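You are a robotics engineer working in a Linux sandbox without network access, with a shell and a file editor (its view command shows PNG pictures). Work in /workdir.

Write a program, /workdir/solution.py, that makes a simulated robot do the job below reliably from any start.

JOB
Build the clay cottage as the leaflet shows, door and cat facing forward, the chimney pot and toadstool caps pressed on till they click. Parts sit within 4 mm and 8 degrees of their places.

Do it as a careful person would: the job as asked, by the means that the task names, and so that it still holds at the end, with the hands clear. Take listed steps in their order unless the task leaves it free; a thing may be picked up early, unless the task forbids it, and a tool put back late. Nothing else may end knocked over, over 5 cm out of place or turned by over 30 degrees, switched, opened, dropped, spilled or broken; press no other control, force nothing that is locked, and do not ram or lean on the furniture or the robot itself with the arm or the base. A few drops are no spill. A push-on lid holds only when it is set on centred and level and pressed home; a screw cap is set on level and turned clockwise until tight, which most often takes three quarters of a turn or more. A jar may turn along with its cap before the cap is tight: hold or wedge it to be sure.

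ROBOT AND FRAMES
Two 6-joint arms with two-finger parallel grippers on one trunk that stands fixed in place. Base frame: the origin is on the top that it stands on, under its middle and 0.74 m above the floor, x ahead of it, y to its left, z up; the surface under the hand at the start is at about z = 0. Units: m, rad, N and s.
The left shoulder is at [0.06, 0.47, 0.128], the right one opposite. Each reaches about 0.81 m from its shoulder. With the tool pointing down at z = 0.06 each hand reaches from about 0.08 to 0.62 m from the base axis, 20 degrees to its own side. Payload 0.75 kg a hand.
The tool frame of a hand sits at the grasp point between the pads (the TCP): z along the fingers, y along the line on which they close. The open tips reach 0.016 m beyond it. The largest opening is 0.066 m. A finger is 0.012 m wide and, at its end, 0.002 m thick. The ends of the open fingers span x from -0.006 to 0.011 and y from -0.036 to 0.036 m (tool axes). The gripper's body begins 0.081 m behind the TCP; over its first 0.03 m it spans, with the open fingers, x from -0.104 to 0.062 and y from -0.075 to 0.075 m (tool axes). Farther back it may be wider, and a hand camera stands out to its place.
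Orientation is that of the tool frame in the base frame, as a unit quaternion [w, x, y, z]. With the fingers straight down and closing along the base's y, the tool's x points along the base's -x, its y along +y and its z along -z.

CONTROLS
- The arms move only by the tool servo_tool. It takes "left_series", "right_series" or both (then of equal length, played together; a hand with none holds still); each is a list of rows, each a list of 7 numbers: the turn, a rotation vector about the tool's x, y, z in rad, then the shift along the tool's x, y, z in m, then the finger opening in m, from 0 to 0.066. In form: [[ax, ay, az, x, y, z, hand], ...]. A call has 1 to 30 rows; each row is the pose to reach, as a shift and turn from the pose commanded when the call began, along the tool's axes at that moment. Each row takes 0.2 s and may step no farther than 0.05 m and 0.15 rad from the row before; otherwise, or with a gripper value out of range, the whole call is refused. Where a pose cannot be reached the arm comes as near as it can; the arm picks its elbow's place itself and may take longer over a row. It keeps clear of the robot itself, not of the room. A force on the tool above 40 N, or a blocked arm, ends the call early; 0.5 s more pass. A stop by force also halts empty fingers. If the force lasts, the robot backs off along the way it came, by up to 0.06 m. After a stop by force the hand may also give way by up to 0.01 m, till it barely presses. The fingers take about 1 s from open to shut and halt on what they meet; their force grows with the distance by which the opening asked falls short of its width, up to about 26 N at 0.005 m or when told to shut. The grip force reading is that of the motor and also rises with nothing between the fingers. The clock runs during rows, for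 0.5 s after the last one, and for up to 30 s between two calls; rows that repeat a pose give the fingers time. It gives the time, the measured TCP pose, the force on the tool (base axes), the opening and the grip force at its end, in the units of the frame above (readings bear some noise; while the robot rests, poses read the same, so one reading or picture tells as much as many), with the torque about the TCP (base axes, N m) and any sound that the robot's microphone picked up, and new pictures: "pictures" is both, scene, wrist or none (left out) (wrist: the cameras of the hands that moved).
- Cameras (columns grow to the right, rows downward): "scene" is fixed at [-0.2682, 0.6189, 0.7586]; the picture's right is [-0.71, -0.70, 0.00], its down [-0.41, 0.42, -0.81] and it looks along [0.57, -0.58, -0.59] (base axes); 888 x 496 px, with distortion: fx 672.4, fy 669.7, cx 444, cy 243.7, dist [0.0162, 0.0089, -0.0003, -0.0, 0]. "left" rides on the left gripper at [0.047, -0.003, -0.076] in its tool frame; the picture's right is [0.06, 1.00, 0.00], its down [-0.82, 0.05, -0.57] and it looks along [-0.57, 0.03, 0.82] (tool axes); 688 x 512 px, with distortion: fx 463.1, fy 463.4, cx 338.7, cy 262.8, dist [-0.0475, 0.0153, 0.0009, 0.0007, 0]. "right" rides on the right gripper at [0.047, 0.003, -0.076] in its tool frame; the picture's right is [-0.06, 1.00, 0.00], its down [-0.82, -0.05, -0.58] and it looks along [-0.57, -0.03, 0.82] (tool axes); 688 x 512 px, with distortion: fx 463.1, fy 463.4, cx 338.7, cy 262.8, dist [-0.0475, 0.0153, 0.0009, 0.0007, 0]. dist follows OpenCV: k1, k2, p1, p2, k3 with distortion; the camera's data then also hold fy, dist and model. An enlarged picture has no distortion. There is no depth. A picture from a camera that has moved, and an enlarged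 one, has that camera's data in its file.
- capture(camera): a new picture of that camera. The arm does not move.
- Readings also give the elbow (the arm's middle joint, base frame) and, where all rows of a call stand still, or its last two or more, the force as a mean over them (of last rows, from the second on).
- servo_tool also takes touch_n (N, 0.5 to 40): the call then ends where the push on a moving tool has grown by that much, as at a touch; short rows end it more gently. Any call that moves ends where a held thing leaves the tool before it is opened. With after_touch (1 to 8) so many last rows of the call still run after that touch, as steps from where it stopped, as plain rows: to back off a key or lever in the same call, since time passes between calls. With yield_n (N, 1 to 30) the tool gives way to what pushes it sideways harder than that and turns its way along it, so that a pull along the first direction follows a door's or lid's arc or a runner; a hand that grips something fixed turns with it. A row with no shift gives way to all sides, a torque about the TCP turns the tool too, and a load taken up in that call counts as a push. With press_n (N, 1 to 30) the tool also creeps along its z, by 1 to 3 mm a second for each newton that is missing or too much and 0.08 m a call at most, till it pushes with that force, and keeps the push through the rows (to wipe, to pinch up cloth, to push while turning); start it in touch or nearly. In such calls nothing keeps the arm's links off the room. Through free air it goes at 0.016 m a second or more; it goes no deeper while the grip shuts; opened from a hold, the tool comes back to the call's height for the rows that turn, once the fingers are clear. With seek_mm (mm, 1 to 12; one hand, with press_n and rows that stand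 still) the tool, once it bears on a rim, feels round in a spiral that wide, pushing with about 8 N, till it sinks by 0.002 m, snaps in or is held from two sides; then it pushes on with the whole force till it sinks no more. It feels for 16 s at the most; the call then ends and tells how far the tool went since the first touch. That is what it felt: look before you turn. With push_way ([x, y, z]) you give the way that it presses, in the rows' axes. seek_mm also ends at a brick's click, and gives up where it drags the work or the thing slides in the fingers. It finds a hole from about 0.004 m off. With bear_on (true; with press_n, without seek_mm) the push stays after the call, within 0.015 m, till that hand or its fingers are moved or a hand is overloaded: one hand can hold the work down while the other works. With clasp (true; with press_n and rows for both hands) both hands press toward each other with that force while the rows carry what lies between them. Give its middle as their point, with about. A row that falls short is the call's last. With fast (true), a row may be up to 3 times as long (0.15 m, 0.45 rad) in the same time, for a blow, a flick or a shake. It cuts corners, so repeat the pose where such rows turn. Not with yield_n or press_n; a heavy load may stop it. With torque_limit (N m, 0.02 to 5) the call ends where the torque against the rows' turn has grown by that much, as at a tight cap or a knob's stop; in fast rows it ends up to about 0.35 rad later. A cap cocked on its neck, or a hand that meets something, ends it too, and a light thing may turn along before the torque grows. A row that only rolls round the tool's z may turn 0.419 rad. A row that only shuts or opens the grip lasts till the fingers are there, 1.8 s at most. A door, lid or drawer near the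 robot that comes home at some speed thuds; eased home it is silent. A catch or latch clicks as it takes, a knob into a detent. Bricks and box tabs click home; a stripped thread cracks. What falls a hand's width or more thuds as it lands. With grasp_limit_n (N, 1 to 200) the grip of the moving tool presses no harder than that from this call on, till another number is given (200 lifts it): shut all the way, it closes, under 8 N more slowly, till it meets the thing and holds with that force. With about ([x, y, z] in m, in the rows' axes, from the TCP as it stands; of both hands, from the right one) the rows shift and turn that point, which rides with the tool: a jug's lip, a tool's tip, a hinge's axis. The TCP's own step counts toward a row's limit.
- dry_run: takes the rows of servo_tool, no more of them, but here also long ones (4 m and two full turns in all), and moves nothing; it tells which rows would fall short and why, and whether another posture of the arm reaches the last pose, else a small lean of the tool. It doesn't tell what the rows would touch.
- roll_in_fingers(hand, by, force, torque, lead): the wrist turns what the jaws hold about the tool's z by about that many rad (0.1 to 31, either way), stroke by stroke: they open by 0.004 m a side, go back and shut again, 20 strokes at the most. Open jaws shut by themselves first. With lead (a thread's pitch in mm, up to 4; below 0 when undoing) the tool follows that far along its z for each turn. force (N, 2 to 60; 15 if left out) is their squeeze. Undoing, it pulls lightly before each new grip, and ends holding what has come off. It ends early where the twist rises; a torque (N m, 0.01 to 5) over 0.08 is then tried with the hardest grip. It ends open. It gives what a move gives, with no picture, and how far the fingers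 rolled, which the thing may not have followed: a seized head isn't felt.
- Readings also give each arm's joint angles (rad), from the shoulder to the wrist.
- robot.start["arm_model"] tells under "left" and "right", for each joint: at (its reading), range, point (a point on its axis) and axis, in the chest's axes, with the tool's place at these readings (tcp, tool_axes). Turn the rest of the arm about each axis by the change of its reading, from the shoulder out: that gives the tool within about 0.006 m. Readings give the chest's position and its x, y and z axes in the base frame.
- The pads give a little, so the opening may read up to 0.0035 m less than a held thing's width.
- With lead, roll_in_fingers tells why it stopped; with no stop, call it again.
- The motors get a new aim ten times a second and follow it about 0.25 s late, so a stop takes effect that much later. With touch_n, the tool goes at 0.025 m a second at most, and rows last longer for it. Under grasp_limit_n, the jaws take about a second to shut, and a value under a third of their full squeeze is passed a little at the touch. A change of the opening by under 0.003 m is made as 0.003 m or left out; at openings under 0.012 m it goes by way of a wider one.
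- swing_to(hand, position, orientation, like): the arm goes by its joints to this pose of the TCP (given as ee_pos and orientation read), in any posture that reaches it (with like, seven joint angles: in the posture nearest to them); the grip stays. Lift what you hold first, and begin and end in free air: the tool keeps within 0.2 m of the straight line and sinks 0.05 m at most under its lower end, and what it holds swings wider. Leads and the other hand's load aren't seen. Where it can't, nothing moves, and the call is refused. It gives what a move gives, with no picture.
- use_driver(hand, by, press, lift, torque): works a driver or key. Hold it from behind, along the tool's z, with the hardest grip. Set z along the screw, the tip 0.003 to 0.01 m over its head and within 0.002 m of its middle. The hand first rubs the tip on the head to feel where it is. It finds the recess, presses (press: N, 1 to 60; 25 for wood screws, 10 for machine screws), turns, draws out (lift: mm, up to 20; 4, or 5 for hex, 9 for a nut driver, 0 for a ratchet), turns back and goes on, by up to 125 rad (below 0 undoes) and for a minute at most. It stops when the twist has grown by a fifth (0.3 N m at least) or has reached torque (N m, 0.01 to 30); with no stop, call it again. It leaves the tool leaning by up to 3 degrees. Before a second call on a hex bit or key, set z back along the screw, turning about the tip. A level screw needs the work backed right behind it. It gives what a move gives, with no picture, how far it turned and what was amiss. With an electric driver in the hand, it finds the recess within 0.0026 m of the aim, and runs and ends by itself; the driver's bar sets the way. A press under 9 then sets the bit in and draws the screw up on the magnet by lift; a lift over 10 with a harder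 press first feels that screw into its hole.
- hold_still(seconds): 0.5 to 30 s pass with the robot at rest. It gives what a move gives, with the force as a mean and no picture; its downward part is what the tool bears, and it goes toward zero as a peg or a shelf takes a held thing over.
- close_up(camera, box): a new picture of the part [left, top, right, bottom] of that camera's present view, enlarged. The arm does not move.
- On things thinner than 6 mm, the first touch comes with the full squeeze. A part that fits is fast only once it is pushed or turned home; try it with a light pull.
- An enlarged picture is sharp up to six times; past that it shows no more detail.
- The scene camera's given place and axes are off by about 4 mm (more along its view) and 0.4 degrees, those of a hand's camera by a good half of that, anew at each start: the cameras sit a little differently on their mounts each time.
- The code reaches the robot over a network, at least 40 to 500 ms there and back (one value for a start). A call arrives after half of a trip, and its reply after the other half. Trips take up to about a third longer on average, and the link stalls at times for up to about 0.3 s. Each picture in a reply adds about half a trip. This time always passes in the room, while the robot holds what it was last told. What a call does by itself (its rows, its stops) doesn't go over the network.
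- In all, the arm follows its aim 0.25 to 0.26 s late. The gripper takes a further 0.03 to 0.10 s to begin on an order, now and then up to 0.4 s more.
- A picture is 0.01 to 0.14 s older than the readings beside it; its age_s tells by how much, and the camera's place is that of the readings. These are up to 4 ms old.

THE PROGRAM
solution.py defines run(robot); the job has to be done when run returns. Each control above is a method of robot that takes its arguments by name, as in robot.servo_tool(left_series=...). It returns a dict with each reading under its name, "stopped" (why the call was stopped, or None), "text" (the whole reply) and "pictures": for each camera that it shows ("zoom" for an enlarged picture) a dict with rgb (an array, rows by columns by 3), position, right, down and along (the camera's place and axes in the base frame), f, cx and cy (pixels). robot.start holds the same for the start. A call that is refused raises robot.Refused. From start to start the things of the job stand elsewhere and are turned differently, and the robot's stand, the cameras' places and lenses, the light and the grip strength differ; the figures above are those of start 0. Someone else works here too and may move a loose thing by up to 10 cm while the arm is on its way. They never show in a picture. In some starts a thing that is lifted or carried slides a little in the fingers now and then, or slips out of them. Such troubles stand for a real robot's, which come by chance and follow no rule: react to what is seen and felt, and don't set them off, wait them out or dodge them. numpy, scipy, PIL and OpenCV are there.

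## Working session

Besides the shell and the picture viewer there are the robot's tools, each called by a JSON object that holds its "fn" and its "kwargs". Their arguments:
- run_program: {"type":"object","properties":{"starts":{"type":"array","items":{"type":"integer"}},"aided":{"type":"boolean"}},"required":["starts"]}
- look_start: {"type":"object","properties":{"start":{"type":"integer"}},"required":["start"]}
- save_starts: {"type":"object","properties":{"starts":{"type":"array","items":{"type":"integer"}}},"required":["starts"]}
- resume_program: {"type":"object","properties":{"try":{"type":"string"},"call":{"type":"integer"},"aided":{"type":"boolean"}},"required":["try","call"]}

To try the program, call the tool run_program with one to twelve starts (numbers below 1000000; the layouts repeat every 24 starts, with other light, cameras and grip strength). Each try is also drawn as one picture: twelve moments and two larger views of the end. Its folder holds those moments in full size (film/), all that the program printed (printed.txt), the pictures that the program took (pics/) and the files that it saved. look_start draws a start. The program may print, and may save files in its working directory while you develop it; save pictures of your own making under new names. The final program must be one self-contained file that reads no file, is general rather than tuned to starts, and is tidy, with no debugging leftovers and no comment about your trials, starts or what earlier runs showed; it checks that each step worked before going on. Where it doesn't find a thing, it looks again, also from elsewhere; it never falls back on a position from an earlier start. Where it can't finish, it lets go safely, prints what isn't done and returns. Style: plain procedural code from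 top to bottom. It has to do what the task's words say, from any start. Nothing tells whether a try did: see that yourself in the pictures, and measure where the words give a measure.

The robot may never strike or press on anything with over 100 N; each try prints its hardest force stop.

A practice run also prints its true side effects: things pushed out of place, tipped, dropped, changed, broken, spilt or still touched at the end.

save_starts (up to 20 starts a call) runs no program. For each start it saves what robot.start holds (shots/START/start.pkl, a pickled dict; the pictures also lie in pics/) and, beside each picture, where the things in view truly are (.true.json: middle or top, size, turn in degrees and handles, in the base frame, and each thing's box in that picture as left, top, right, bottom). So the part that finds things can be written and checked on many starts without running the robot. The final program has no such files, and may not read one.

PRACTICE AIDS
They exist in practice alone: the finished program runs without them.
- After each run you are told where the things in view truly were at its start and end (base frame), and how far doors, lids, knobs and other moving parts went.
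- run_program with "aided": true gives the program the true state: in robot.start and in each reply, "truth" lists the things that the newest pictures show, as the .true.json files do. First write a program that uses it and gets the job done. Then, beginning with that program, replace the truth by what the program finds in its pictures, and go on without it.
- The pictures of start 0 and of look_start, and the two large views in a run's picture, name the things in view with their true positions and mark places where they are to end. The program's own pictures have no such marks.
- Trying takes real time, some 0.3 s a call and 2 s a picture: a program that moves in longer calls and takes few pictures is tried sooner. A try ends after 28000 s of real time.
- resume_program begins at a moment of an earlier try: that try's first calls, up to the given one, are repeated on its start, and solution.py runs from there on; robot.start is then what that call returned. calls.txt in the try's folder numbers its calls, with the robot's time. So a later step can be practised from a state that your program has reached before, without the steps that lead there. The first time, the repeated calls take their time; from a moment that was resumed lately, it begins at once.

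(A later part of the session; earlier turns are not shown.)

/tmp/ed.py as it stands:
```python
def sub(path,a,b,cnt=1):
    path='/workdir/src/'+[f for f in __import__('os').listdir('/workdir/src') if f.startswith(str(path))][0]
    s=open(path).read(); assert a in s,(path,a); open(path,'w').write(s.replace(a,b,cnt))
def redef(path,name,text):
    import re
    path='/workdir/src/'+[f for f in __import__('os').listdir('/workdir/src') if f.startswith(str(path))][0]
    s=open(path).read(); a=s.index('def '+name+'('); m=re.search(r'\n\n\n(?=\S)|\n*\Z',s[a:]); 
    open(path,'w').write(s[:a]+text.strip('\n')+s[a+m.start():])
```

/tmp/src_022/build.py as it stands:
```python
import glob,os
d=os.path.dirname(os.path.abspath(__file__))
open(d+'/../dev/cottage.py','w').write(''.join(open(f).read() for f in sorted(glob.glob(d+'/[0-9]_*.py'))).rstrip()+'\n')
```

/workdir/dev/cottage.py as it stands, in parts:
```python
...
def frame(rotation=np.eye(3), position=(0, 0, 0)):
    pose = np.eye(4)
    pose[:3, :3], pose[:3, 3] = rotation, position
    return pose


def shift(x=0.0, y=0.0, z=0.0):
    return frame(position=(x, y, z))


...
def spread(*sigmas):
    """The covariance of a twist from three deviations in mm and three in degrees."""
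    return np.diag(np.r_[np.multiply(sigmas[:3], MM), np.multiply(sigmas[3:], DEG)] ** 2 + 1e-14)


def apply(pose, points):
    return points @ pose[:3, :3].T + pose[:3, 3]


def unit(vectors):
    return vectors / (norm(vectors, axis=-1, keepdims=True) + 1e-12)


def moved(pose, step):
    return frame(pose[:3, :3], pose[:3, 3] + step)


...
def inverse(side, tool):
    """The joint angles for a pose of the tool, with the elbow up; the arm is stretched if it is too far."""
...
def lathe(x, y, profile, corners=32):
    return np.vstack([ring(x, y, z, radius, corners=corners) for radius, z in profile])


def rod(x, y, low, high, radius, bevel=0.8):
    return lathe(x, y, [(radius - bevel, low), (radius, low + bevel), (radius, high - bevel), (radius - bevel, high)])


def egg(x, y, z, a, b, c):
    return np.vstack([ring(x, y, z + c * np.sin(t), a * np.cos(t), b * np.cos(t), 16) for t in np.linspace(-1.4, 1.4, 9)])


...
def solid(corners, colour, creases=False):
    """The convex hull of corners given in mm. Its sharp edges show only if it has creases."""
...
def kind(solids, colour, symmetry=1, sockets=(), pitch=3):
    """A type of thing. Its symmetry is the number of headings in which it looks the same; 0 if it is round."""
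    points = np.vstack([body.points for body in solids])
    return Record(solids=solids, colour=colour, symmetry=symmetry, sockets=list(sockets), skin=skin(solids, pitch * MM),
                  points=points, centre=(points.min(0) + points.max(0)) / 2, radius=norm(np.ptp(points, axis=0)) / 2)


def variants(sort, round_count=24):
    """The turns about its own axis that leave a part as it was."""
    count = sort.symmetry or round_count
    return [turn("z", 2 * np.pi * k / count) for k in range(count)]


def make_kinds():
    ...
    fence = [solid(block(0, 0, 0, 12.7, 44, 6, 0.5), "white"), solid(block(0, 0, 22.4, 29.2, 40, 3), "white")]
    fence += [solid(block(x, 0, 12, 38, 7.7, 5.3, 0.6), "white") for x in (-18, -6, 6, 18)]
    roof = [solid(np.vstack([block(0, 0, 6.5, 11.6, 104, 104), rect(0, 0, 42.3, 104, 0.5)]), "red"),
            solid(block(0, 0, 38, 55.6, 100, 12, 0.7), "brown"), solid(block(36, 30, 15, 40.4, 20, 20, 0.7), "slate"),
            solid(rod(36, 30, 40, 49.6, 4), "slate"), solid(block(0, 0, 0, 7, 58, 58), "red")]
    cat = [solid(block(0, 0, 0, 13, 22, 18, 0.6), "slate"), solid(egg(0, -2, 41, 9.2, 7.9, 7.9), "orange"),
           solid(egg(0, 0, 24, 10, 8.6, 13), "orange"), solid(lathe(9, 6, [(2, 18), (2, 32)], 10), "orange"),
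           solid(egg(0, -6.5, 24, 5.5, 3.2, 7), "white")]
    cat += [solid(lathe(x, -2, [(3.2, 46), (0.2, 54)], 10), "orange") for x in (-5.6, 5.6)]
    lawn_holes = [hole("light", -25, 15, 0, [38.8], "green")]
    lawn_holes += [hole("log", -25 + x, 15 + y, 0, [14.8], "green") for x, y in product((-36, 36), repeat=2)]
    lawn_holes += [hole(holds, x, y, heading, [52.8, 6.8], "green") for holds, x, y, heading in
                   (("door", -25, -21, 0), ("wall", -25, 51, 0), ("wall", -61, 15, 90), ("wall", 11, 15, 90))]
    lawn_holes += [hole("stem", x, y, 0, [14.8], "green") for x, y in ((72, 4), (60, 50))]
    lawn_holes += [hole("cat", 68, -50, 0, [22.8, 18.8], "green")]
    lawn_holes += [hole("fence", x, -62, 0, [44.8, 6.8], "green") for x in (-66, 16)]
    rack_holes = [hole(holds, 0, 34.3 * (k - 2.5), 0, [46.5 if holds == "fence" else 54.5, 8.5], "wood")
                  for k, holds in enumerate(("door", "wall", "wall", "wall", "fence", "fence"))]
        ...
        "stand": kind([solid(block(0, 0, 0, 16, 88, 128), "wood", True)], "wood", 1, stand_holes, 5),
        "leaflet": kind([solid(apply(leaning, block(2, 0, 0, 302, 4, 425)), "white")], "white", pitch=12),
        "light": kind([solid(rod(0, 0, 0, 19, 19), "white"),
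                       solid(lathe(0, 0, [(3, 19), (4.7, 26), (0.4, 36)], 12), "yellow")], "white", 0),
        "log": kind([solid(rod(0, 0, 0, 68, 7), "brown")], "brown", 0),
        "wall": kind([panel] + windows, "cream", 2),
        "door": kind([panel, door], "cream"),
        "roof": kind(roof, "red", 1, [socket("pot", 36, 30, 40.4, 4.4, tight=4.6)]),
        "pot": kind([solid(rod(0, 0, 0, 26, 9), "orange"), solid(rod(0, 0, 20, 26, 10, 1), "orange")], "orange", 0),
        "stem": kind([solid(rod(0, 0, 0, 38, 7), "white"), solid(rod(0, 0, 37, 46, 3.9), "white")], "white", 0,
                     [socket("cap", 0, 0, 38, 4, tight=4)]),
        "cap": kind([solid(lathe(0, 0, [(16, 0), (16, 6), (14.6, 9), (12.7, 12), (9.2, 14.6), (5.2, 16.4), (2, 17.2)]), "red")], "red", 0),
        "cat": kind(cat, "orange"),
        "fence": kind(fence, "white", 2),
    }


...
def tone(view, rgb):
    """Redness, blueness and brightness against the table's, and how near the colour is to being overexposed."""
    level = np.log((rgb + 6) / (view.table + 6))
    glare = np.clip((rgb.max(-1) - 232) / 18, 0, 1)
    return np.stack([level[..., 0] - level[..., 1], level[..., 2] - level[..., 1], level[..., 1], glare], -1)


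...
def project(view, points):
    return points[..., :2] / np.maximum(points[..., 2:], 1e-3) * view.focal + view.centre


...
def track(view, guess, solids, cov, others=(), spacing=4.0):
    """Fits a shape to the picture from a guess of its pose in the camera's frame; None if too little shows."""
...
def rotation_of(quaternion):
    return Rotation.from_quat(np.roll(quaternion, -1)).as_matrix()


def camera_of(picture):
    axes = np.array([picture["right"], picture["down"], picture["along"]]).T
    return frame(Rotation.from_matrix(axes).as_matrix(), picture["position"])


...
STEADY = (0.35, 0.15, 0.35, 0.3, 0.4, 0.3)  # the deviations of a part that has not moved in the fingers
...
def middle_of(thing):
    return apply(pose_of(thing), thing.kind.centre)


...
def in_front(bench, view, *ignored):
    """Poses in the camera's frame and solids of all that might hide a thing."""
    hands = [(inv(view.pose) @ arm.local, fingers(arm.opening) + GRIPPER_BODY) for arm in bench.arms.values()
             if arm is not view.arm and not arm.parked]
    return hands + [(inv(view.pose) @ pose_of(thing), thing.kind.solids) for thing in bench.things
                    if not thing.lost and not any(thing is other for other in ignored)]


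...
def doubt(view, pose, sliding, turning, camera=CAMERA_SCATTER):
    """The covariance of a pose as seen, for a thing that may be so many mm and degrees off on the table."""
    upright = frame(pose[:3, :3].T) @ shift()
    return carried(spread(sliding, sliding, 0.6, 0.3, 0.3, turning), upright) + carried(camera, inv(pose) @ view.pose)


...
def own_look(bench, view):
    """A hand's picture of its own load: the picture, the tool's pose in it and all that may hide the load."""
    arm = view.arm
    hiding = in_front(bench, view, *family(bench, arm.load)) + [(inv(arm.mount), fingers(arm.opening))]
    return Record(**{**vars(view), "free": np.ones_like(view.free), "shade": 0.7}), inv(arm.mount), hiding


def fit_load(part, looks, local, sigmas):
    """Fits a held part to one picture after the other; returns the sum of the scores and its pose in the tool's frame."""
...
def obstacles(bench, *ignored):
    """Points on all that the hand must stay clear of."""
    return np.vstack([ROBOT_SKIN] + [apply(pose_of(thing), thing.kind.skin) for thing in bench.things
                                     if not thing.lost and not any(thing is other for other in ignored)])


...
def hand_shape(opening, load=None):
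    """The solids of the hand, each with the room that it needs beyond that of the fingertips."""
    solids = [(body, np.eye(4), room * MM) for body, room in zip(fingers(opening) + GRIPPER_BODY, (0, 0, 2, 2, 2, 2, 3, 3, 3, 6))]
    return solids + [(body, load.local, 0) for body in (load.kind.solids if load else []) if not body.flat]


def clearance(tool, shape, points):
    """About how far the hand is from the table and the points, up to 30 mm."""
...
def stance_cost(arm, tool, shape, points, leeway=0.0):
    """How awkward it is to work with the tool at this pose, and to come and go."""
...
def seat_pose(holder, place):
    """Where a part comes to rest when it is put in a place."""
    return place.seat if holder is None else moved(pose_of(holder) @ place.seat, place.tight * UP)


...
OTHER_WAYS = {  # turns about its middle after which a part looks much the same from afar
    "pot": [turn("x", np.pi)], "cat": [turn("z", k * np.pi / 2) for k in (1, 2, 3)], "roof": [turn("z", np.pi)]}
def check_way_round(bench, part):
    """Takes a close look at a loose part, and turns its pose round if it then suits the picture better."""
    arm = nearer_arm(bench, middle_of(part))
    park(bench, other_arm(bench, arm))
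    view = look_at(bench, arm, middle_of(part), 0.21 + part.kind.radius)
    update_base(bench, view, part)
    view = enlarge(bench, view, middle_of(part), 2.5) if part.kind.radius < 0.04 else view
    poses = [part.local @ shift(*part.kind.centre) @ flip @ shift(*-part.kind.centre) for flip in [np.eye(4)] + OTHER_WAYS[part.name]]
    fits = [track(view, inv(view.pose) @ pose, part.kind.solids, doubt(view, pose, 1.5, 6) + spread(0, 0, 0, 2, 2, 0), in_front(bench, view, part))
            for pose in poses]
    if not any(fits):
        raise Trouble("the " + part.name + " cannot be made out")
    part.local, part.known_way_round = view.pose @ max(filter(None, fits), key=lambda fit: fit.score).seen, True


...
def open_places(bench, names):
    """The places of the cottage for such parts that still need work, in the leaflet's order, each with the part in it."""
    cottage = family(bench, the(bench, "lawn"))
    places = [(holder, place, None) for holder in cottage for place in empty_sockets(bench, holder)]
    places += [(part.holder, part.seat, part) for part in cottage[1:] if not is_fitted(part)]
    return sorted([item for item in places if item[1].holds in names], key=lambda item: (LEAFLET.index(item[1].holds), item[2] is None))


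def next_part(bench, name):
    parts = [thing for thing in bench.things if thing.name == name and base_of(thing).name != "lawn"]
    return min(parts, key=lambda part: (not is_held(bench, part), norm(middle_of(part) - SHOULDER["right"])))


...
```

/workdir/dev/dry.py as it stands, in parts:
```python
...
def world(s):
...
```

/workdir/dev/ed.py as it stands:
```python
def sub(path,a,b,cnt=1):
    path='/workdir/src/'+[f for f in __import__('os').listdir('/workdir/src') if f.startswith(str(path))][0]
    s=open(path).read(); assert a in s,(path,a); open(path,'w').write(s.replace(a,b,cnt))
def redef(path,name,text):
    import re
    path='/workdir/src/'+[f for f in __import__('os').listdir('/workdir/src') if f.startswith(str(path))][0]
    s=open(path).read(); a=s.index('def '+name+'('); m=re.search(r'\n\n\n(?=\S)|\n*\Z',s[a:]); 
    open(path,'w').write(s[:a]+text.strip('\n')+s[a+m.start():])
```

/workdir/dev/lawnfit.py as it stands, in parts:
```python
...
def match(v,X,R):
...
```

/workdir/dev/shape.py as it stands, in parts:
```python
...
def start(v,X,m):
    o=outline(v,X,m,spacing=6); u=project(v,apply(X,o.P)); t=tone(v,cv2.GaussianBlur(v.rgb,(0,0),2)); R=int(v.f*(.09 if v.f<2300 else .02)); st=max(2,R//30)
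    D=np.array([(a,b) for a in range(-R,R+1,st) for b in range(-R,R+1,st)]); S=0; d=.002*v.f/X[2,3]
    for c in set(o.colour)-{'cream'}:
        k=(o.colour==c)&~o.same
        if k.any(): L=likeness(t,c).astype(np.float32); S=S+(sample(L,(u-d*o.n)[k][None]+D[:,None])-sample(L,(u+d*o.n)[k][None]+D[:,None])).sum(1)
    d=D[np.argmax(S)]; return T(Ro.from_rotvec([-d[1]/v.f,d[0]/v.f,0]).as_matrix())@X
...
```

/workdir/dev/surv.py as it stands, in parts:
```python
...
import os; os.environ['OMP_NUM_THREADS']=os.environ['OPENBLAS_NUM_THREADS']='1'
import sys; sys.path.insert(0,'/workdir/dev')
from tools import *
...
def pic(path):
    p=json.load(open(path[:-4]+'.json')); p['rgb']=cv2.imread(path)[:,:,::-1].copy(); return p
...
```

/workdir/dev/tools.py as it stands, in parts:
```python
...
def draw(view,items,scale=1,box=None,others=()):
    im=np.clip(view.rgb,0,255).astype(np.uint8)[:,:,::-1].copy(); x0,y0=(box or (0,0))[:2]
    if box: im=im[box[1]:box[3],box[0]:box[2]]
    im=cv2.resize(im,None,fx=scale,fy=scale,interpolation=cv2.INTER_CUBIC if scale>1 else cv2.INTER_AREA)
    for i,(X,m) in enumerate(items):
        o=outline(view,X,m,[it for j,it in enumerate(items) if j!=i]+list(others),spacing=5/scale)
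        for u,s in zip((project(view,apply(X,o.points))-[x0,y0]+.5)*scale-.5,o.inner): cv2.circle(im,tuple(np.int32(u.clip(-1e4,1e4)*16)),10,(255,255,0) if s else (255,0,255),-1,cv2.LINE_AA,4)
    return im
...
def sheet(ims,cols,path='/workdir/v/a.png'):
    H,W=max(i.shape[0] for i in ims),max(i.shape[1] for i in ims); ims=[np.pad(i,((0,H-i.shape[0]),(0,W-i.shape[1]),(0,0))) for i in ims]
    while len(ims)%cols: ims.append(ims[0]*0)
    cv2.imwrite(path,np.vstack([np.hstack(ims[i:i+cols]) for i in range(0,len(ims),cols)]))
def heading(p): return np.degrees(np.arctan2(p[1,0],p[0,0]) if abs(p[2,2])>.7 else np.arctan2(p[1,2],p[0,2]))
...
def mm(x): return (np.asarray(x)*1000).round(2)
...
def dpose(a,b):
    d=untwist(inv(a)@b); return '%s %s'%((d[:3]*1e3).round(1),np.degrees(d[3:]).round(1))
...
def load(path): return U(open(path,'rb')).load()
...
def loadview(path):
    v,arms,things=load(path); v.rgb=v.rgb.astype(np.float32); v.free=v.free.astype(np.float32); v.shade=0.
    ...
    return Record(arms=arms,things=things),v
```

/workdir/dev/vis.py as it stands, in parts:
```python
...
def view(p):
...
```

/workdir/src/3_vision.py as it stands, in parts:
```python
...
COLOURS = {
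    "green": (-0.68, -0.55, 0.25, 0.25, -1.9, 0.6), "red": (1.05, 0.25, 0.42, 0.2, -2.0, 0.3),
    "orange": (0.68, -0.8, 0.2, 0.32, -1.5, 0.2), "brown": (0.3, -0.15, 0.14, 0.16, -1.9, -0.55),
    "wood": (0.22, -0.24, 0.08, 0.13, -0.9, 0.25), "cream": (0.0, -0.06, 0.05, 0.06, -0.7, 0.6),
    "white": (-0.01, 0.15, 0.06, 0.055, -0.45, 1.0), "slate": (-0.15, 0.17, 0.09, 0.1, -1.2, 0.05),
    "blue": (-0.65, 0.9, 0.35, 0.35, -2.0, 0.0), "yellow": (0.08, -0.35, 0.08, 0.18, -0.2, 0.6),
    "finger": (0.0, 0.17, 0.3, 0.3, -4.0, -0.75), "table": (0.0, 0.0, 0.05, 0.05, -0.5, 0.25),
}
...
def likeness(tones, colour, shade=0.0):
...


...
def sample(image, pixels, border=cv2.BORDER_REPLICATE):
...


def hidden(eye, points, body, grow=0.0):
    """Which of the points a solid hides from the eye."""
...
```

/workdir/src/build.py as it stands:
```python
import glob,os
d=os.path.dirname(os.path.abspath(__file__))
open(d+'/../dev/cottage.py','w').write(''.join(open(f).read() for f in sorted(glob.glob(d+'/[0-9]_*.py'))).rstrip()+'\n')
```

```bash
cd /workdir; cat > dev/way.py <<'E'
"""Offline test of the way-round check on recorded enlarged pictures."""
import os; os.environ['OMP_NUM_THREADS']=os.environ['OPENBLAS_NUM_THREADS']='1'
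import sys; sys.path.insert(0,'/workdir/dev')
from surv import *
import re
def cases(name,pat='02[2-9]*'):
    for d in sorted(glob.glob('/workdir/runs/'+pat)):
        if not os.path.exists(d+'/log.txt'): continue
        zooms=sorted(glob.glob(d+'/pics/*zoom.png'),key=lambda f:int(os.path.basename(f).split('_')[0])); last=None
        for l in open(d+'/log.txt'):
            m=re.match(r'\s*snap #(\d+)',l)
            if m: last=m.group(1)
            if l.startswith('    WAY'):
                n=l.split()[1]; z=zooms.pop(0) if n!='roof' and zooms else None
                if n==name and os.path.exists(d+'/ov/%s.pkl'%last):
                    b,v=loadview(d+'/ov/%s.pkl'%last); part=[t for t in b.things if t.name==name][0]
                    if z:
                        p=pic(z); v=Record(**{**vars(v),'rgb':p['rgb'].astype(np.float32),'focal':p['f'],'centre':np.array([p['cx'],p['cy']]),'free':np.ones(p['rgb'].shape[:2],np.float32),'maps':{}})
                    yield d[-11:]+':'+last,b,v,part
if __name__=='__main__':
    name=sys.argv[1]; ims=[]
    for tag,b,v,part in cases(name):
        poses=[part.local@shift(*part.kind.centre)@flip@shift(*-part.kind.centre) for flip in [np.eye(4)]+OTHER_WAYS[name]]
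        fits=[track(v,inv(v.pose)@pose,part.kind.solids,doubt(v,pose,1.5,6)+spread(0,0,0,2,2,0),in_front(b,v,part)) for pose in poses]
        print(tag,[f and round(f.score,2) for f in fits])
        f=max(fits,key=lambda f:f.score if f else 0); ims.append(draw(v,[(f.seen,part.kind.solids)],1.6,(244,150,444,360)) if name!='roof' else draw(v,[(f.seen,part.kind.solids)],.5))
    sheet(ims,6)
E
python3 - <<'E'
import sys; sys.path.insert(0,'/workdir/dev')
from ed import *
sub(2,"""        "pot": kind([solid(rod(0, 0, 0, 26, 9), "orange"), solid(rod(0, 0, 20, 26, 10, 1), "orange")], "orange", 0),
""","""        "pot": kind([solid(lathe(0, 0, [(8.1, 0), (9, 0.9), (9, 10), (8, 21)]), "orange"),
                     solid(lathe(0, 0, [(8, 20.5), (9.5, 21.6), (9.5, 25.5), (9, 26)]), "orange")], "orange", 0),
""")
E
python3 src/build.py; python3 dev/way.py pot; cp v/a.png v/b.png; python3 dev/way.py cat
```

```text
/022_start0:382 [0.58, 0.32]
/022_start1:470 [0.54, 0.26]
/022_start2:387 [0.57, 0.32]
/022_start4:478 [0.48, 0.36]
/022_start5:481 [0.44, 0.25]
/022_start7:444 [0.58, 0.33]
023_start12:382 [0.58, 0.32]
023_start13:473 [0.48, 0.27]
023_start29:475 [0.26, 0.5]
023_start29:592 [0.56, 0.3]
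/023_start3:386 [None, None]
/022_start0:672 [0.31, 0.16, 0.24, 0.2]
/022_start2:632 [0.27, 0.17, 0.22, 0.12]
/022_start4:764 [0.26, 0.09, 0.24, 0.11]
/022_start5:743 [0.3, 0.17, 0.25, 0.15]
023_start12:613 [0.32, 0.18, 0.27, 0.09]
023_start29:949 [0.32, 0.17, 0.27, 0.14]
/023_start3:621 [0.28, 0.16, 0.22, 0.15]
023_start31:569 [0.3, 0.17, 0.25, 0.17]
/023_start6:759 [0.34, 0.12, 0.23, 0.17]
/023_start8:619 [0.33, 0.14, 0.25, 0.18]Traceback (most recent call last):
  File "/workdir/dev/way.py", line 26, in <module>
    f=max(fits,key=lambda f:f.score if f else 0); ims.append(draw(v,[(f.seen,part.kind.solids)],1.6,(244,150,444,360)) if name!='roof' else draw(v,[(f.seen,part.kind.solids)],.5))
                                                                      ^^^^^^
AttributeError: 'NoneType' object has no attribute 'seen'
```

View /workdir/v/a.png

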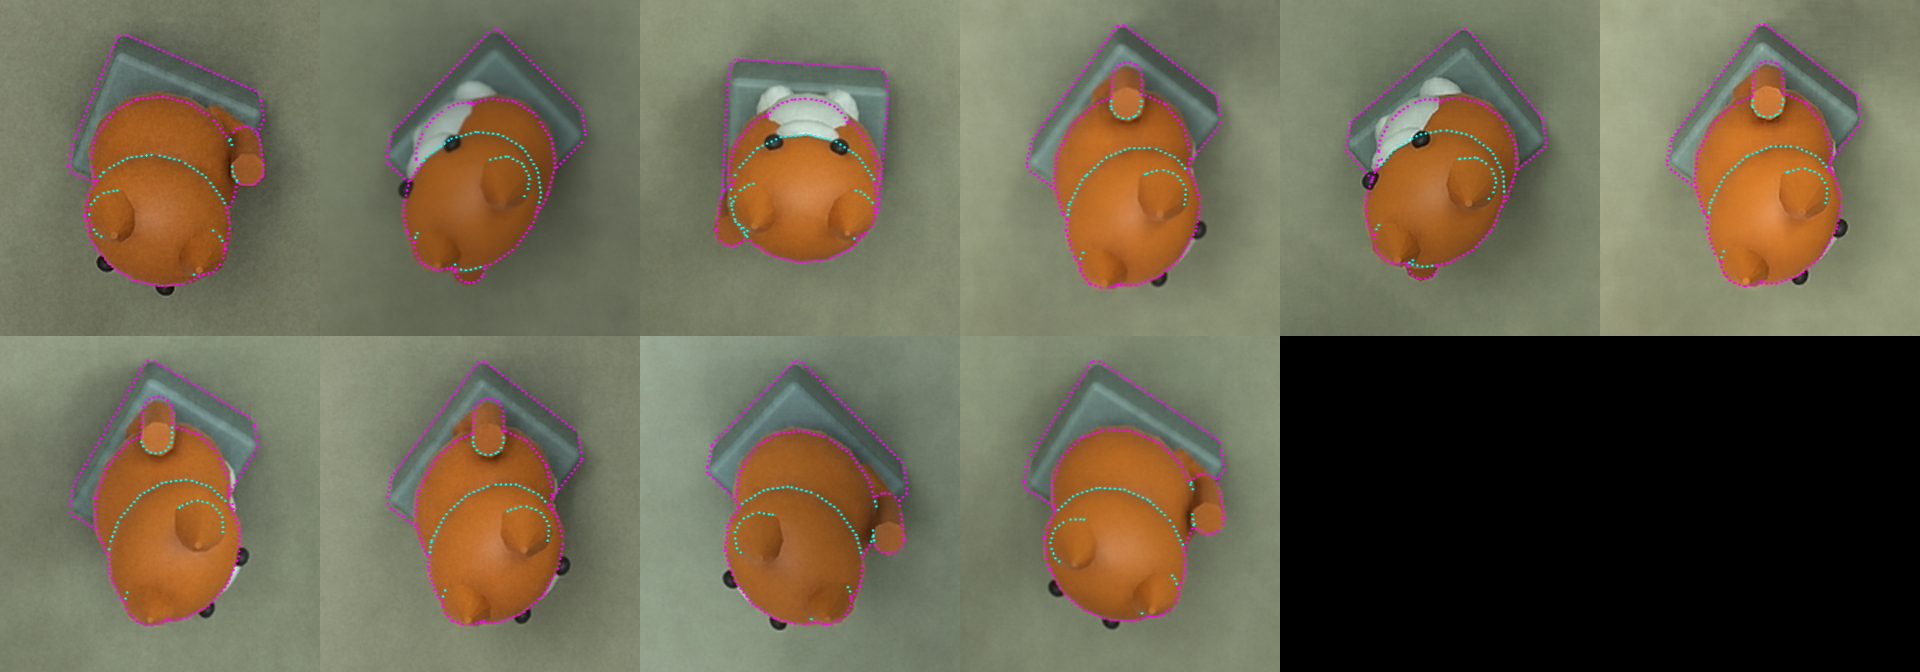

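```bash
cd /workdir; cat > /tmp/t.py <<'E'
import sys; sys.path.insert(0,'/workdir/dev')
from way import *
rays={-1:[],1:[]}
for tag,b,v,part in cases('cat'):
    f=track(v,inv(v.pose)@part.local,part.kind.solids,doubt(v,part.local,1.5,6)+spread(0,0,0,2,2,0))
    m=(cv2.GaussianBlur(v.rgb,(0,0),1).max(2)<48).astype(np.uint8); n,l,st,c=cv2.connectedComponentsWithStats(m)
    for s in(-1,1):
        e=project(v,apply(f.seen,np.array([s*3.7,-9.3,43])*MM)); d=[norm(x-e) if 25<a<300 else 99 for x,a in zip(c,st[:,4])]; k=np.argmin(d)
        if d[k]<15:
            X=inv(f.seen); rays[s].append((X[:3,3],unit(X[:3,:3]@np.r_[(c[k]-v.centre)/v.focal,1]))); print(tag,s,st[k,4],tone(v,v.rgb[int(c[k][1]),int(c[k][0])]))
for s in rays:
    A=sum(np.eye(3)-np.outer(d,d) for o,d in rays[s]); B=sum((np.eye(3)-np.outer(d,d))@o for o,d in rays[s]); print(s,mm(np.linalg.solve(A,B)))
E
python3 /tmp/t.py | tail -8
```

```text
/022_start0:672 1 26 [ 0.07  0.13 -1.3   0.  ]
/022_start2:632 -1 35 [-0.01  0.15 -1.11  0.  ]
/022_start2:632 1 30 [-0.01  0.13 -1.11  0.  ]
023_start12:613 -1 32 [-0.02  0.17 -0.92  0.  ]
023_start12:613 1 31 [-0.01  0.14 -1.03  0.  ]
023_start31:569 1 27 [-0.02  0.15 -0.78  0.  ]
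-1 [-4.14 -9.27 43.24]
1 [ 4.22 -9.43 42.6 ]
```

```bash
cd /workdir; python3 - <<'E'
import sys; sys.path.insert(0,'/workdir/dev')
from ed import *
sub(2,"""    cat += [solid(lathe(x, -2, [(3.2, 46), (0.2, 54)], 10), "orange") for x in (-5.6, 5.6)]
""","""    for side in (-1, 1):
        cat += [solid(lathe(5.6 * side, -2, [(3.2, 46), (0.2, 54)], 10), "orange"), solid(egg(4.15 * side, -9.3, 43, 1.1, 1.1, 1.1), "black"),
                solid(egg(4.5 * side, -7, 15.5, 2.7, 2.7, 2.5), "white")]
""")
for n in (2,3,6):
    import glob
    f=glob.glob('/workdir/src/%d_*'%n)[0]; s=open(f).read().replace('"finger"','"black"'); open(f,'w').write(s)
s=open('/workdir/src/3_vision.py').read().rstrip('\n')
open('/workdir/src/3_vision.py','w').write(s+'''


def colour_match(view, seen, solids):
    """How well the solids of a shape show their own colours in the picture; a small one counts as much as a large one."""
    eye, matches = inv(seen)[:3, 3], []
    for body in solids:
        points = body.centre + 0.6 * (body.points - body.centre)
        for other in solids:
            points = points if other is body or other.flat else points[~hidden(eye, points, other)]
        if len(points) > 3 and body.colour in COLOURS:
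            matches.append(likeness(tone(view, sample(view.rgb, project(view, apply(seen, points)))), body.colour, 0.4).mean())
    return np.mean(matches) if matches else 0.0
''')
sub(7,"""key=lambda fit: fit.score).seen, True""","""key=lambda fit: fit.score + colour_match(view, fit.seen, part.kind.solids) / 2).seen, True""")
E
sed -i 's/print(tag,\[f and round(f.score,2) for f in fits\])/print(tag,[f and "%.2f+%.2f"%(f.score,colour_match(v,f.seen,part.kind.solids)) for f in fits])\n        if not any(fits): continue/' dev/way.py; python3 src/build.py; cat src/build.py; python3 dev/way.py roof;  python3 dev/way.py pot; python3 dev/way.py cat
```

```text
import glob,os
d=os.path.dirname(os.path.abspath(__file__))
open(d+'/../dev/cottage.py','w').write(''.join(open(f).read() for f in sorted(glob.glob(d+'/[0-9]_*.py'))).rstrip()+'\n')
/022_start0:340 ['0.64+0.99', '0.53+0.33']
/022_start1:426 ['0.58+0.96', '0.53+0.41']
/022_start2:345 [None, None]
/022_start4:403 ['0.62+0.97', '0.56+0.41']
/022_start5:438 ['0.62+0.98', '0.55+0.42']
/022_start7:403 ['0.59+0.94', '0.53+0.42']
023_start12:343 ['0.63+0.98', '0.56+0.44']
023_start13:404 ['0.63+0.98', '0.55+0.43']
023_start29:431 ['0.61+0.97', '0.54+0.42']
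/023_start3:343 ['0.64+0.99', '0.55+0.52']
023_start31:344 ['0.60+0.94', '0.53+0.42']
/023_start6:481 ['0.59+0.96', '0.53+0.42']
/023_start8:370 ['0.65+0.99', '0.56+0.44']
/022_start0:382 ['0.58+0.99', '0.32+0.97']
/022_start1:470 ['0.54+0.97', '0.26+0.96']
/022_start2:387 ['0.57+0.99', '0.32+0.97']
/022_start4:478 ['0.48+0.94', '0.36+0.96']
/022_start5:481 ['0.44+0.93', '0.25+0.94']
/022_start7:444 ['0.58+0.99', '0.33+0.97']
023_start12:382 ['0.58+0.96', '0.32+0.96']
023_start13:473 ['0.48+0.92', '0.27+0.93']
023_start29:475 ['0.26+0.93', '0.50+0.92']
023_start29:592 ['0.56+0.97', '0.30+0.97']
/023_start3:386 [None, None]
023_start31:384 ['0.57+0.99', '0.32+0.97']
/023_start6:521 ['0.58+0.98', '0.32+0.97']
/023_start8:409 ['0.56+0.98', '0.31+0.97']
/022_start0:672 ['0.32+0.90', '0.16+0.62', '0.21+0.45', '0.17+0.67']
/022_start2:632 ['0.29+0.93', '0.13+0.51', '0.20+0.52', '0.12+0.43']
/022_start4:764 ['0.30+0.95', '0.10+0.69', '0.23+0.53', '0.14+0.40']
/022_start5:743 ['0.31+0.85', '0.15+0.39', '0.22+0.44', '0.15+0.58']
023_start12:613 ['0.32+0.96', '0.13+0.51', '0.25+0.49', '0.11+0.47']
023_start29:949 ['0.32+0.86', '0.14+0.40', '0.24+0.44', '0.15+0.58']
/023_start3:621 ['0.30+0.84', '0.14+0.43', '0.20+0.49', '0.15+0.59']
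023_start31:569 ['0.30+0.85', '0.14+0.41', '0.19+0.48', '0.15+0.59']
/023_start6:759 ['0.31+0.90', '0.12+0.60', '0.20+0.49', '0.14+0.62']
/023_start8:619 ['0.33+0.90', '0.14+0.56', '0.21+0.45', '0.15+0.60']
```

```bash
cd /workdir; grep -B1 -A6 "may have slid" runs/023_start{6,12,29,13}/log.txt | grep -v pot | grep "load.*False\|SIDE" | sed 's/runs.//; s/.log.txt//' | cut -c1-170; cat > /tmp/t.py <<'E'
import sys; sys.path.insert(0,'/workdir/dev')
from tools import *
import re
for d in sorted(glob.glob('/workdir/runs/02[23]*')):
    last=None; out=[]
    for l in open(d+'/log.txt'):
        m=re.match(r'\s*snap #(\d+)',l)
        if m: last=m.group(1)
        if l.startswith('    load pot') and len(out)<3 and os.path.exists(d+'/ov/%s.pkl'%last):
            b,v=loadview(d+'/ov/%s.pkl'%last); part=v.arm.load
            if part is None: continue
            looks=[own_look(b,v)]; w,lo=fit_load(part,looks,part.taken,STEADY); w2,l2=fit_load(part,looks,part.taken,(3,.15,3,.3,8,.3))
            out.append('%.2f %.2f %s'%(w,w2,dpose(lo,l2)))
    print(d[-11:],*out,sep=' | ')
E
python3 /tmp/t.py
```

```text
023_start6-    load door False w4.7 | 0.43 [-0.3 -0.1 -0. ] [-0.1  0.  -0. ] | 0.54 [-2.3  0.3  0.2] [ 0.3  0.3 -0. ]
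023_start6-    SIDE door True [0. 0. 0.] [0. 0. 0.] [0.8, 0.85, 0.83, 0.83, 0.82]
023_start12-    load light False w35.4 | 0.00 [-0.  0.  0.] [0. 0. 0.]
023_start12-    SIDE light True [-0.   0.2 -5.1] [ 0.2  0.3 -0. ] [0.22, 1.04, 1.05, 1.04, 1.03]
023_start29-    load wall False w4.8 | 0.35 [-0.3  0.3  0. ] [0.2 0.3 0.1] | 0.48 [-0.6  0.2  1.5] [0.1 1.2 0. ]
023_start29-    SIDE wall True [0. 0. 0.] [0. 0. 0.] [0.62, 0.68, 0.68, 0.69, 0.68]
023_start29-    load wall False w4.8 | 0.34 [-0.3  0.2  0.2] [0.1 0.3 0.2] | 0.45 [-0.6  0.1  1.1] [-0.   1.6  0. ]
023_start29-    SIDE wall True [0. 0. 0.] [0. 0. 0.] [0.62, 0.68, 0.67, 0.68, 0.68]
023_start29-    load wall False w4.8 | 0.33 [-0.3  0.3  0.1] [0.2 0.3 0.1] | 0.47 [-0.6  0.2  1.1] [ 0.   1.6 -0. ]
023_start29-    SIDE wall True [0. 0. 0.] [0. 0. 0.] [0.62, 0.66, 0.66, 0.66, 0.67]
023_start13-    load stem False w12.6 | 0.37 [-0.   0.1  0.4] [-0.1 -0.1 -0. ] | 0.49 [-0.  -0.   2.4] [-0.1  0.4  0. ]
023_start13-    SIDE stem True [-0.1  0.   2.5] [-0.1  0.5  0. ] [0.72, 0.97, 0.96, 0.97, 0.97]
023_start13-    load stem False w12.6 | 0.37 [-0.1  0.   0.4] [-0.1 -0.1  0. ] | 0.49 [-0.1 -0.   2.3] [-0.   0.4  0. ]
023_start13-    SIDE stem True [-0.3  0.   2.4] [-0.   0.6  0. ] [0.77, 1.0, 1.0, 1.0, 0.99]
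023_start13-    load stem False w12.6 | 0.33 [0.  0.1 0.3] [-0.1 -0.2 -0. ] | 0.48 [0.1 0.  2.6] [-0.1  0.3 -0. ]
023_start13-    SIDE stem True [-0.2 -0.1  2.5] [-0.3  0.6  0. ] [0.69, 0.95, 0.96, 0.96, 0.96]
023_start13-    load stem False w12.6 | 0.38 [-0.1  0.1  0.4] [-0.1 -0.  -0. ] | 0.48 [-0.2  0.   2.3] [-0.   0.6  0. ]
023_start13-    SIDE stem True [-0.4  0.   2.4] [ 0.   0.9 -0. ] [0.71, 0.96, 0.96, 0.96, 0.96]
023_start13-    load stem False w12.6 | 0.38 [-0.3  0.1  0.4] [-0.1  0.   0. ] | 0.48 [-0.4 -0.   2.4] [ 0.   0.6 -0. ]
/022_start0 | 0.56 0.61 [-0.6 -0.  -0.1] [-0.1  2.1  0. ] | 0.36 0.59 [-1.8 -0.2 -0.9] [ 0.1 -1.6 -0.1] | 0.46 0.57 [-2.  -0.1 -0.7] [ 0.1 -1.  -0.1]
/022_start1 | 0.56 0.47 [-0.3 -0.  -0.2] [-0.   2.9 -0. ] | 0.44 0.67 [ 1.1 -0.1 -1.1] [-0.1  3.4  0. ] | 0.44 0.66 [ 1.  -0.1 -1.3] [-0.1  5.2  0. ]
/022_start2 | 0.58 0.59 [ 0.   0.  -0.1] [-0.  -0.3 -0. ] | 0.40 0.46 [ 0.2 -0.1 -0.8] [-0.2 -1.6  0. ] | 0.44 0.45 [ 0.  -0.  -0.8] [-0.1 -1.1  0. ]
/022_start4 | 0.55 0.61 [-0.5 -0.  -0.1] [ 0.1  2.3 -0. ] | 0.33 0.64 [-1.9 -0.  -1.1] [ 0.1 -0.9 -0. ] | 0.49 0.64 [-2.3 -0.1 -0.9] [ 0.  -0.1 -0. ]
/022_start5 | 0.53 0.62 [0.3 0.1 0.9] [-0.2  2.2  0. ] | 0.27 0.56 [-2.4 -0.3 -2.7] [-0.2 -0.4 -0. ] | 0.38 0.57 [-3.7 -0.2 -2. ] [-0.1  2.8 -0. ]
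/022_start7 | 0.46 0.63 [1.7 0.  0.1] [ 0.  -2.5  0. ] | 0.49 0.67 [ 3.4  0.1 -0.6] [ 0.1 -0.4  0. ] | 0.51 0.68 [ 2.7  0.  -0. ] [0.1 2.1 0. ]
023_start12 | 0.52 0.58 [-0.1 -0.  -0.9] [ 0.  -1.1  0. ] | 0.54 0.58 [-0.2 -0.  -1.1] [-0.  -1.2  0. ] | 0.55 0.60 [-0.2 -0.  -1.1] [-0.  -1.2  0. ]
023_start13 | 0.54 0.61 [0.6 0.1 1.7] [-0.2  2.5  0. ] | 0.45 0.55 [-0.2 -0.1 -1.6] [ 0.1 -3.5 -0. ] | 0.48 0.56 [-0.4 -0.1 -1.7] [ 0.1 -3.5 -0. ]
023_start29 | 0.50 0.49 [-0.8 -0.  -0.2] [-0.   3.3  0. ] | 0.47 0.48 [-1.  -0.1 -0.2] [-0.   3.3 -0. ] | 0.48 0.50 [-1.3 -0.1 -0.3] [ 0.  4. -0.]
/023_start3 | 0.59 0.58 [-0.5  0.  -0.2] [-0.   1.2  0. ] | 0.59 0.60 [-0.5  0.  -0.2] [-0.   1.3  0. ] | 0.56 0.56 [-0.6  0.  -0.2] [-0.1  1.6  0. ]
023_start31 | 0.54 0.59 [0.3 0.  1. ] [-0.1  1.6 -0. ] | 0.50 0.57 [-0.6 -0.1 -2.5] [ 0.1 -4.6 -0. ] | 0.55 0.62 [0.3 0.1 1.1] [-0.1  1.8  0. ]
/023_start6 | 0.54 0.59 [ 0.3 -0.   1.3] [-0.   2.2  0. ] | 0.48 0.52 [-0.6  0.1 -2.2] [-0. -3. -0.] | 0.47 0.50 [-0.6  0.1 -2.2] [ 0. -3. -0.]
/023_start8 | 0.52 0.64 [0.  0.  0.4] [-0.   2.5  0. ] | 0.51 0.66 [-0.   0.   0.4] [0.  2.5 0. ] | 0.50 0.64 [-0.   0.   0.4] [-0.   2.5  0. ]
/023_start9
```

```bash
cd /workdir; cat > /tmp/t22.py <<'E'
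import sys; sys.path.insert(0,'/workdir/dev')
from dry import *
b=world(22); b.out=[]
lawn=the(b,'lawn'); print(mm(lawn.local[:3,3]),heading(lawn.local),[(t.name,mm(middle_of(t))) for t in b.things if t.holder is None])
while True:
    h,p,_=open_places(b,LEAFLET)[0]
    if p.holds=='fence': break
    part=next_part(b,p.holds); part.holder,part.local,part.seat,part.clicked=h,p.seat,p,True
part=next_part(b,'fence'); pts=obstacles(b,part)
for h,p,_ in open_places(b,LEAFLET):
    print(mm(seat_pose(h,p)[:3,3]))
    for arm in b.arms.values():
        for g in GRIPS['fence']:
            for spin in variants(part.kind):
                tool=seat_pose(h,p)@spin@g.tool; q=inverse(arm.side,moved(tool,.05*UP))
                if arm.side=='right' or q[2]>.5: print(' ',arm.side,round(np.degrees(np.arccos(-tool[2,2]))),q,'gap %.1f'%(1e3*clearance(tool,hand_shape(g.width+LEAVING_GAP),pts)),'%.1f'%stance_cost(arm,tool,hand_shape(g.width+LEAVING_GAP),pts))
E
python3 /tmp/t22.py
```

```text
[ 147. -130.    0.] -92.0 [('lawn', array([ 147., -130.,    8.])), ('rack', array([215.  , 139.75,   8.  ])), ('stand', array([ 220., -318.,    8.])), ('leaflet', array([ 567.24, -113.  ,  130.35])), ('roof', array([341. , 278. ,  27.8])), ('light', array([96., 41., 18.])), ('cat', array([ 404.63, -274.3 ,   27.  ])), ('stem', array([ 355., -255.,   23.])), ('stem', array([ 398., -404.,   23.])), ('cap', array([377.66, -81.52,   8.6 ])), ('cap', array([315.93, -70.8 ,   8.6 ])), ('pot', array([ 296.72, -486.81,    9.5 ]))]
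[ 87.34 -61.88   5.  ]
  left 0 [-1.51  0.68  0.98  0.    1.49 -1.48] gap -4.9 inf
  left 0 [-1.53  0.67  0.99 -0.    1.48  1.65] gap -22.1 inf
  left 10 [-1.44  0.7   0.95 -0.17  1.52 -1.4 ] gap -10.5 inf
  left 10 [-1.6   0.67  1.01  0.18  1.47  1.56] gap -24.8 inf
  left 10 [-1.58  0.67  1.    0.18  1.47 -1.57] gap 0.6 inf
  left 10 [-1.46  0.69  0.96 -0.17  1.52  1.73] gap -6.3 inf
  left 20 [-1.38  0.74  0.92 -0.34  1.57 -1.33] gap -16.9 inf
  left 20 [-1.66  0.68  1.03  0.35  1.47  1.47] gap -24.8 inf
  left 20 [-1.65  0.67  1.02  0.35  1.47 -1.66] gap -15.6 inf
  left 20 [-1.39  0.73  0.92 -0.34  1.57  1.8 ] gap -15.2 inf
  left 30 [-1.32  0.79  0.88 -0.5   1.63 -1.27] gap -23.4 inf
  left 30 [-1.73  0.7   1.04  0.52  1.49  1.38] gap -27.5 inf
  left 30 [-1.72  0.69  1.04  0.52  1.49 -1.75] gap -25.4 inf
  left 30 [-1.33  0.78  0.89 -0.5   1.63  1.86] gap -23.4 inf
  left 40 [-1.27  0.85  0.84 -0.66  1.7  -1.23] gap -24.4 inf
  left 40 [-1.78  0.74  1.04  0.69  1.52  1.3 ] gap -29.6 inf
  left 40 [-1.77  0.73  1.04  0.69  1.52 -1.83] gap -29.8 inf
  left 40 [-1.28  0.84  0.84 -0.66  1.69  1.9 ] gap -24.4 inf
  right 0 [ 1.49  0.24  1.69 -0.    1.21  1.53] gap -4.9 inf
  right 0 [ 1.51  0.24  1.69  0.    1.21 -1.59] gap -22.1 inf
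  right 10 [1.4  0.25 1.69 0.18 1.23 1.38] gap -10.5 inf
  right 10 [ 1.6   0.24  1.7  -0.19  1.22 -1.44] gap -24.8 inf
  right 10 [ 1.59  0.24  1.7  -0.19  1.22  1.69] gap 0.6 inf
  right 10 [ 1.42  0.25  1.69  0.18  1.23 -1.75] gap -6.3 inf
  right 20 [1.32 0.28 1.68 0.36 1.28 1.23] gap -16.9 inf
  right 20 [ 1.69  0.27  1.7  -0.36  1.25 -1.29] gap -24.8 inf
  right 20 [ 1.67  0.26  1.7  -0.36  1.25  1.84] gap -15.6 inf
  right 20 [ 1.33  0.28  1.68  0.36  1.28 -1.89] gap -15.2 inf
  right 30 [1.24 0.33 1.66 0.51 1.35 1.11] gap -23.4 inf
  right 30 [ 1.77  0.31  1.7  -0.53  1.31 -1.15] gap -27.5 inf
  right 30 [ 1.76  0.3   1.7  -0.53  1.31  1.97] gap -25.4 inf
  right 30 [ 1.26  0.32  1.67  0.52  1.35 -2.02] gap -23.4 inf
  right 40 [1.17 0.39 1.65 0.65 1.43 1.  ] gap -24.4 inf
  right 40 [ 1.84  0.37  1.69 -0.67  1.38 -1.03] gap -29.6 inf
  right 40 [ 1.83  0.35  1.69 -0.68  1.38  2.09] gap -29.8 inf
  right 40 [ 1.19  0.38  1.65  0.66  1.43 -2.12] gap -24.4 inf
[  84.48 -143.83    5.  ]
  right 0 [ 1.48 -0.01  2.03 -0.    1.13  1.52] gap -4.9 inf
  right 0 [ 1.51 -0.01  2.03  0.    1.13 -1.6 ] gap 7.4 2.2
  right 10 [1.37 0.01 2.02 0.19 1.15 1.33] gap -22.0 inf
  right 10 [ 1.62 -0.    2.03 -0.19  1.14 -1.4 ] gap 8.2 2.0
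  right 10 [ 1.6  -0.01  2.03 -0.19  1.14  1.72] gap 8.2 2.1
  right 10 [ 1.39  0.    2.02  0.19  1.15 -1.79] gap -6.3 inf
  right 20 [1.27 0.05 2.01 0.36 1.21 1.15] gap -24.9 inf
  right 20 [ 1.73  0.03  2.03 -0.37  1.18 -1.22] gap 9.3 1.8
  right 20 [ 1.71  0.02  2.03 -0.37  1.18  1.9 ] gap 9.3 1.9
  right 20 [ 1.29  0.04  2.01  0.36  1.21 -1.97] gap -15.2 inf
  right 30 [1.17 0.1  1.99 0.51 1.28 1.  ] gap -25.0 inf
  right 30 [ 1.83  0.08  2.03 -0.53  1.25 -1.05] gap 10.7 1.6
  right 30 [ 1.81  0.07  2.03 -0.53  1.25  2.07] gap 10.7 1.8
  right 30 [ 1.19  0.09  2.    0.51  1.29 -2.12] gap -23.4 inf
  right 40 [1.09 0.18 1.98 0.63 1.37 0.88] gap -25.0 inf
  right 40 [ 1.91  0.15  2.02 -0.66  1.33 -0.91] gap 12.0 1.5
  right 40 [ 1.89  0.13  2.02 -0.67  1.33  2.21] gap 11.9 1.8
  right 40 [ 1.11  0.16  1.98  0.64  1.38 -2.25] gap -24.6 inf
```

```bash
cd /workdir; cat > /tmp/t.py <<'E'
import sys; sys.path.insert(0,'/workdir/dev')
from surv import *
ims=[]
for s in (0,2,3,6,16,9,13,17,20,21,22,23):
    st=pickle.load(open('/workdir/shots/%d/start.pkl'%s,'rb')); p=st['pictures']['scene']; cam=camera_of(p)
    v=Record(rgb=p['rgb'].astype(np.float32),focal=p['f'],centre=np.array([p['cx'],p['cy']]),free=np.ones(p['rgb'].shape[:2],np.float32))
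    for side in ('left','right'):
        tool=frame(rotation_of(st[side+'_orientation']),st[side+'_ee_pos']); seen=inv(cam)@tool; c=apply(seen,-.09*UP); u=project(v,c); r=int(.14*v.focal/c[2])
        if r>60 and r<u[0]<888-r and r*.7<u[1]<496-r*.7 and len(ims)<8:
            v2=Record(**{**vars(v),'rgb':255*(v.rgb/255)**.5})
            box=[int(u[0]-r),max(int(u[1]-r),0),int(u[0]+r),int(u[1]+r)]
            ims.append(draw(v2,[(seen,GRIPPER_BODY)],240/r,box))
sheet(ims,4)
E
python3 /tmp/t.py
```

```text
(no output)
```

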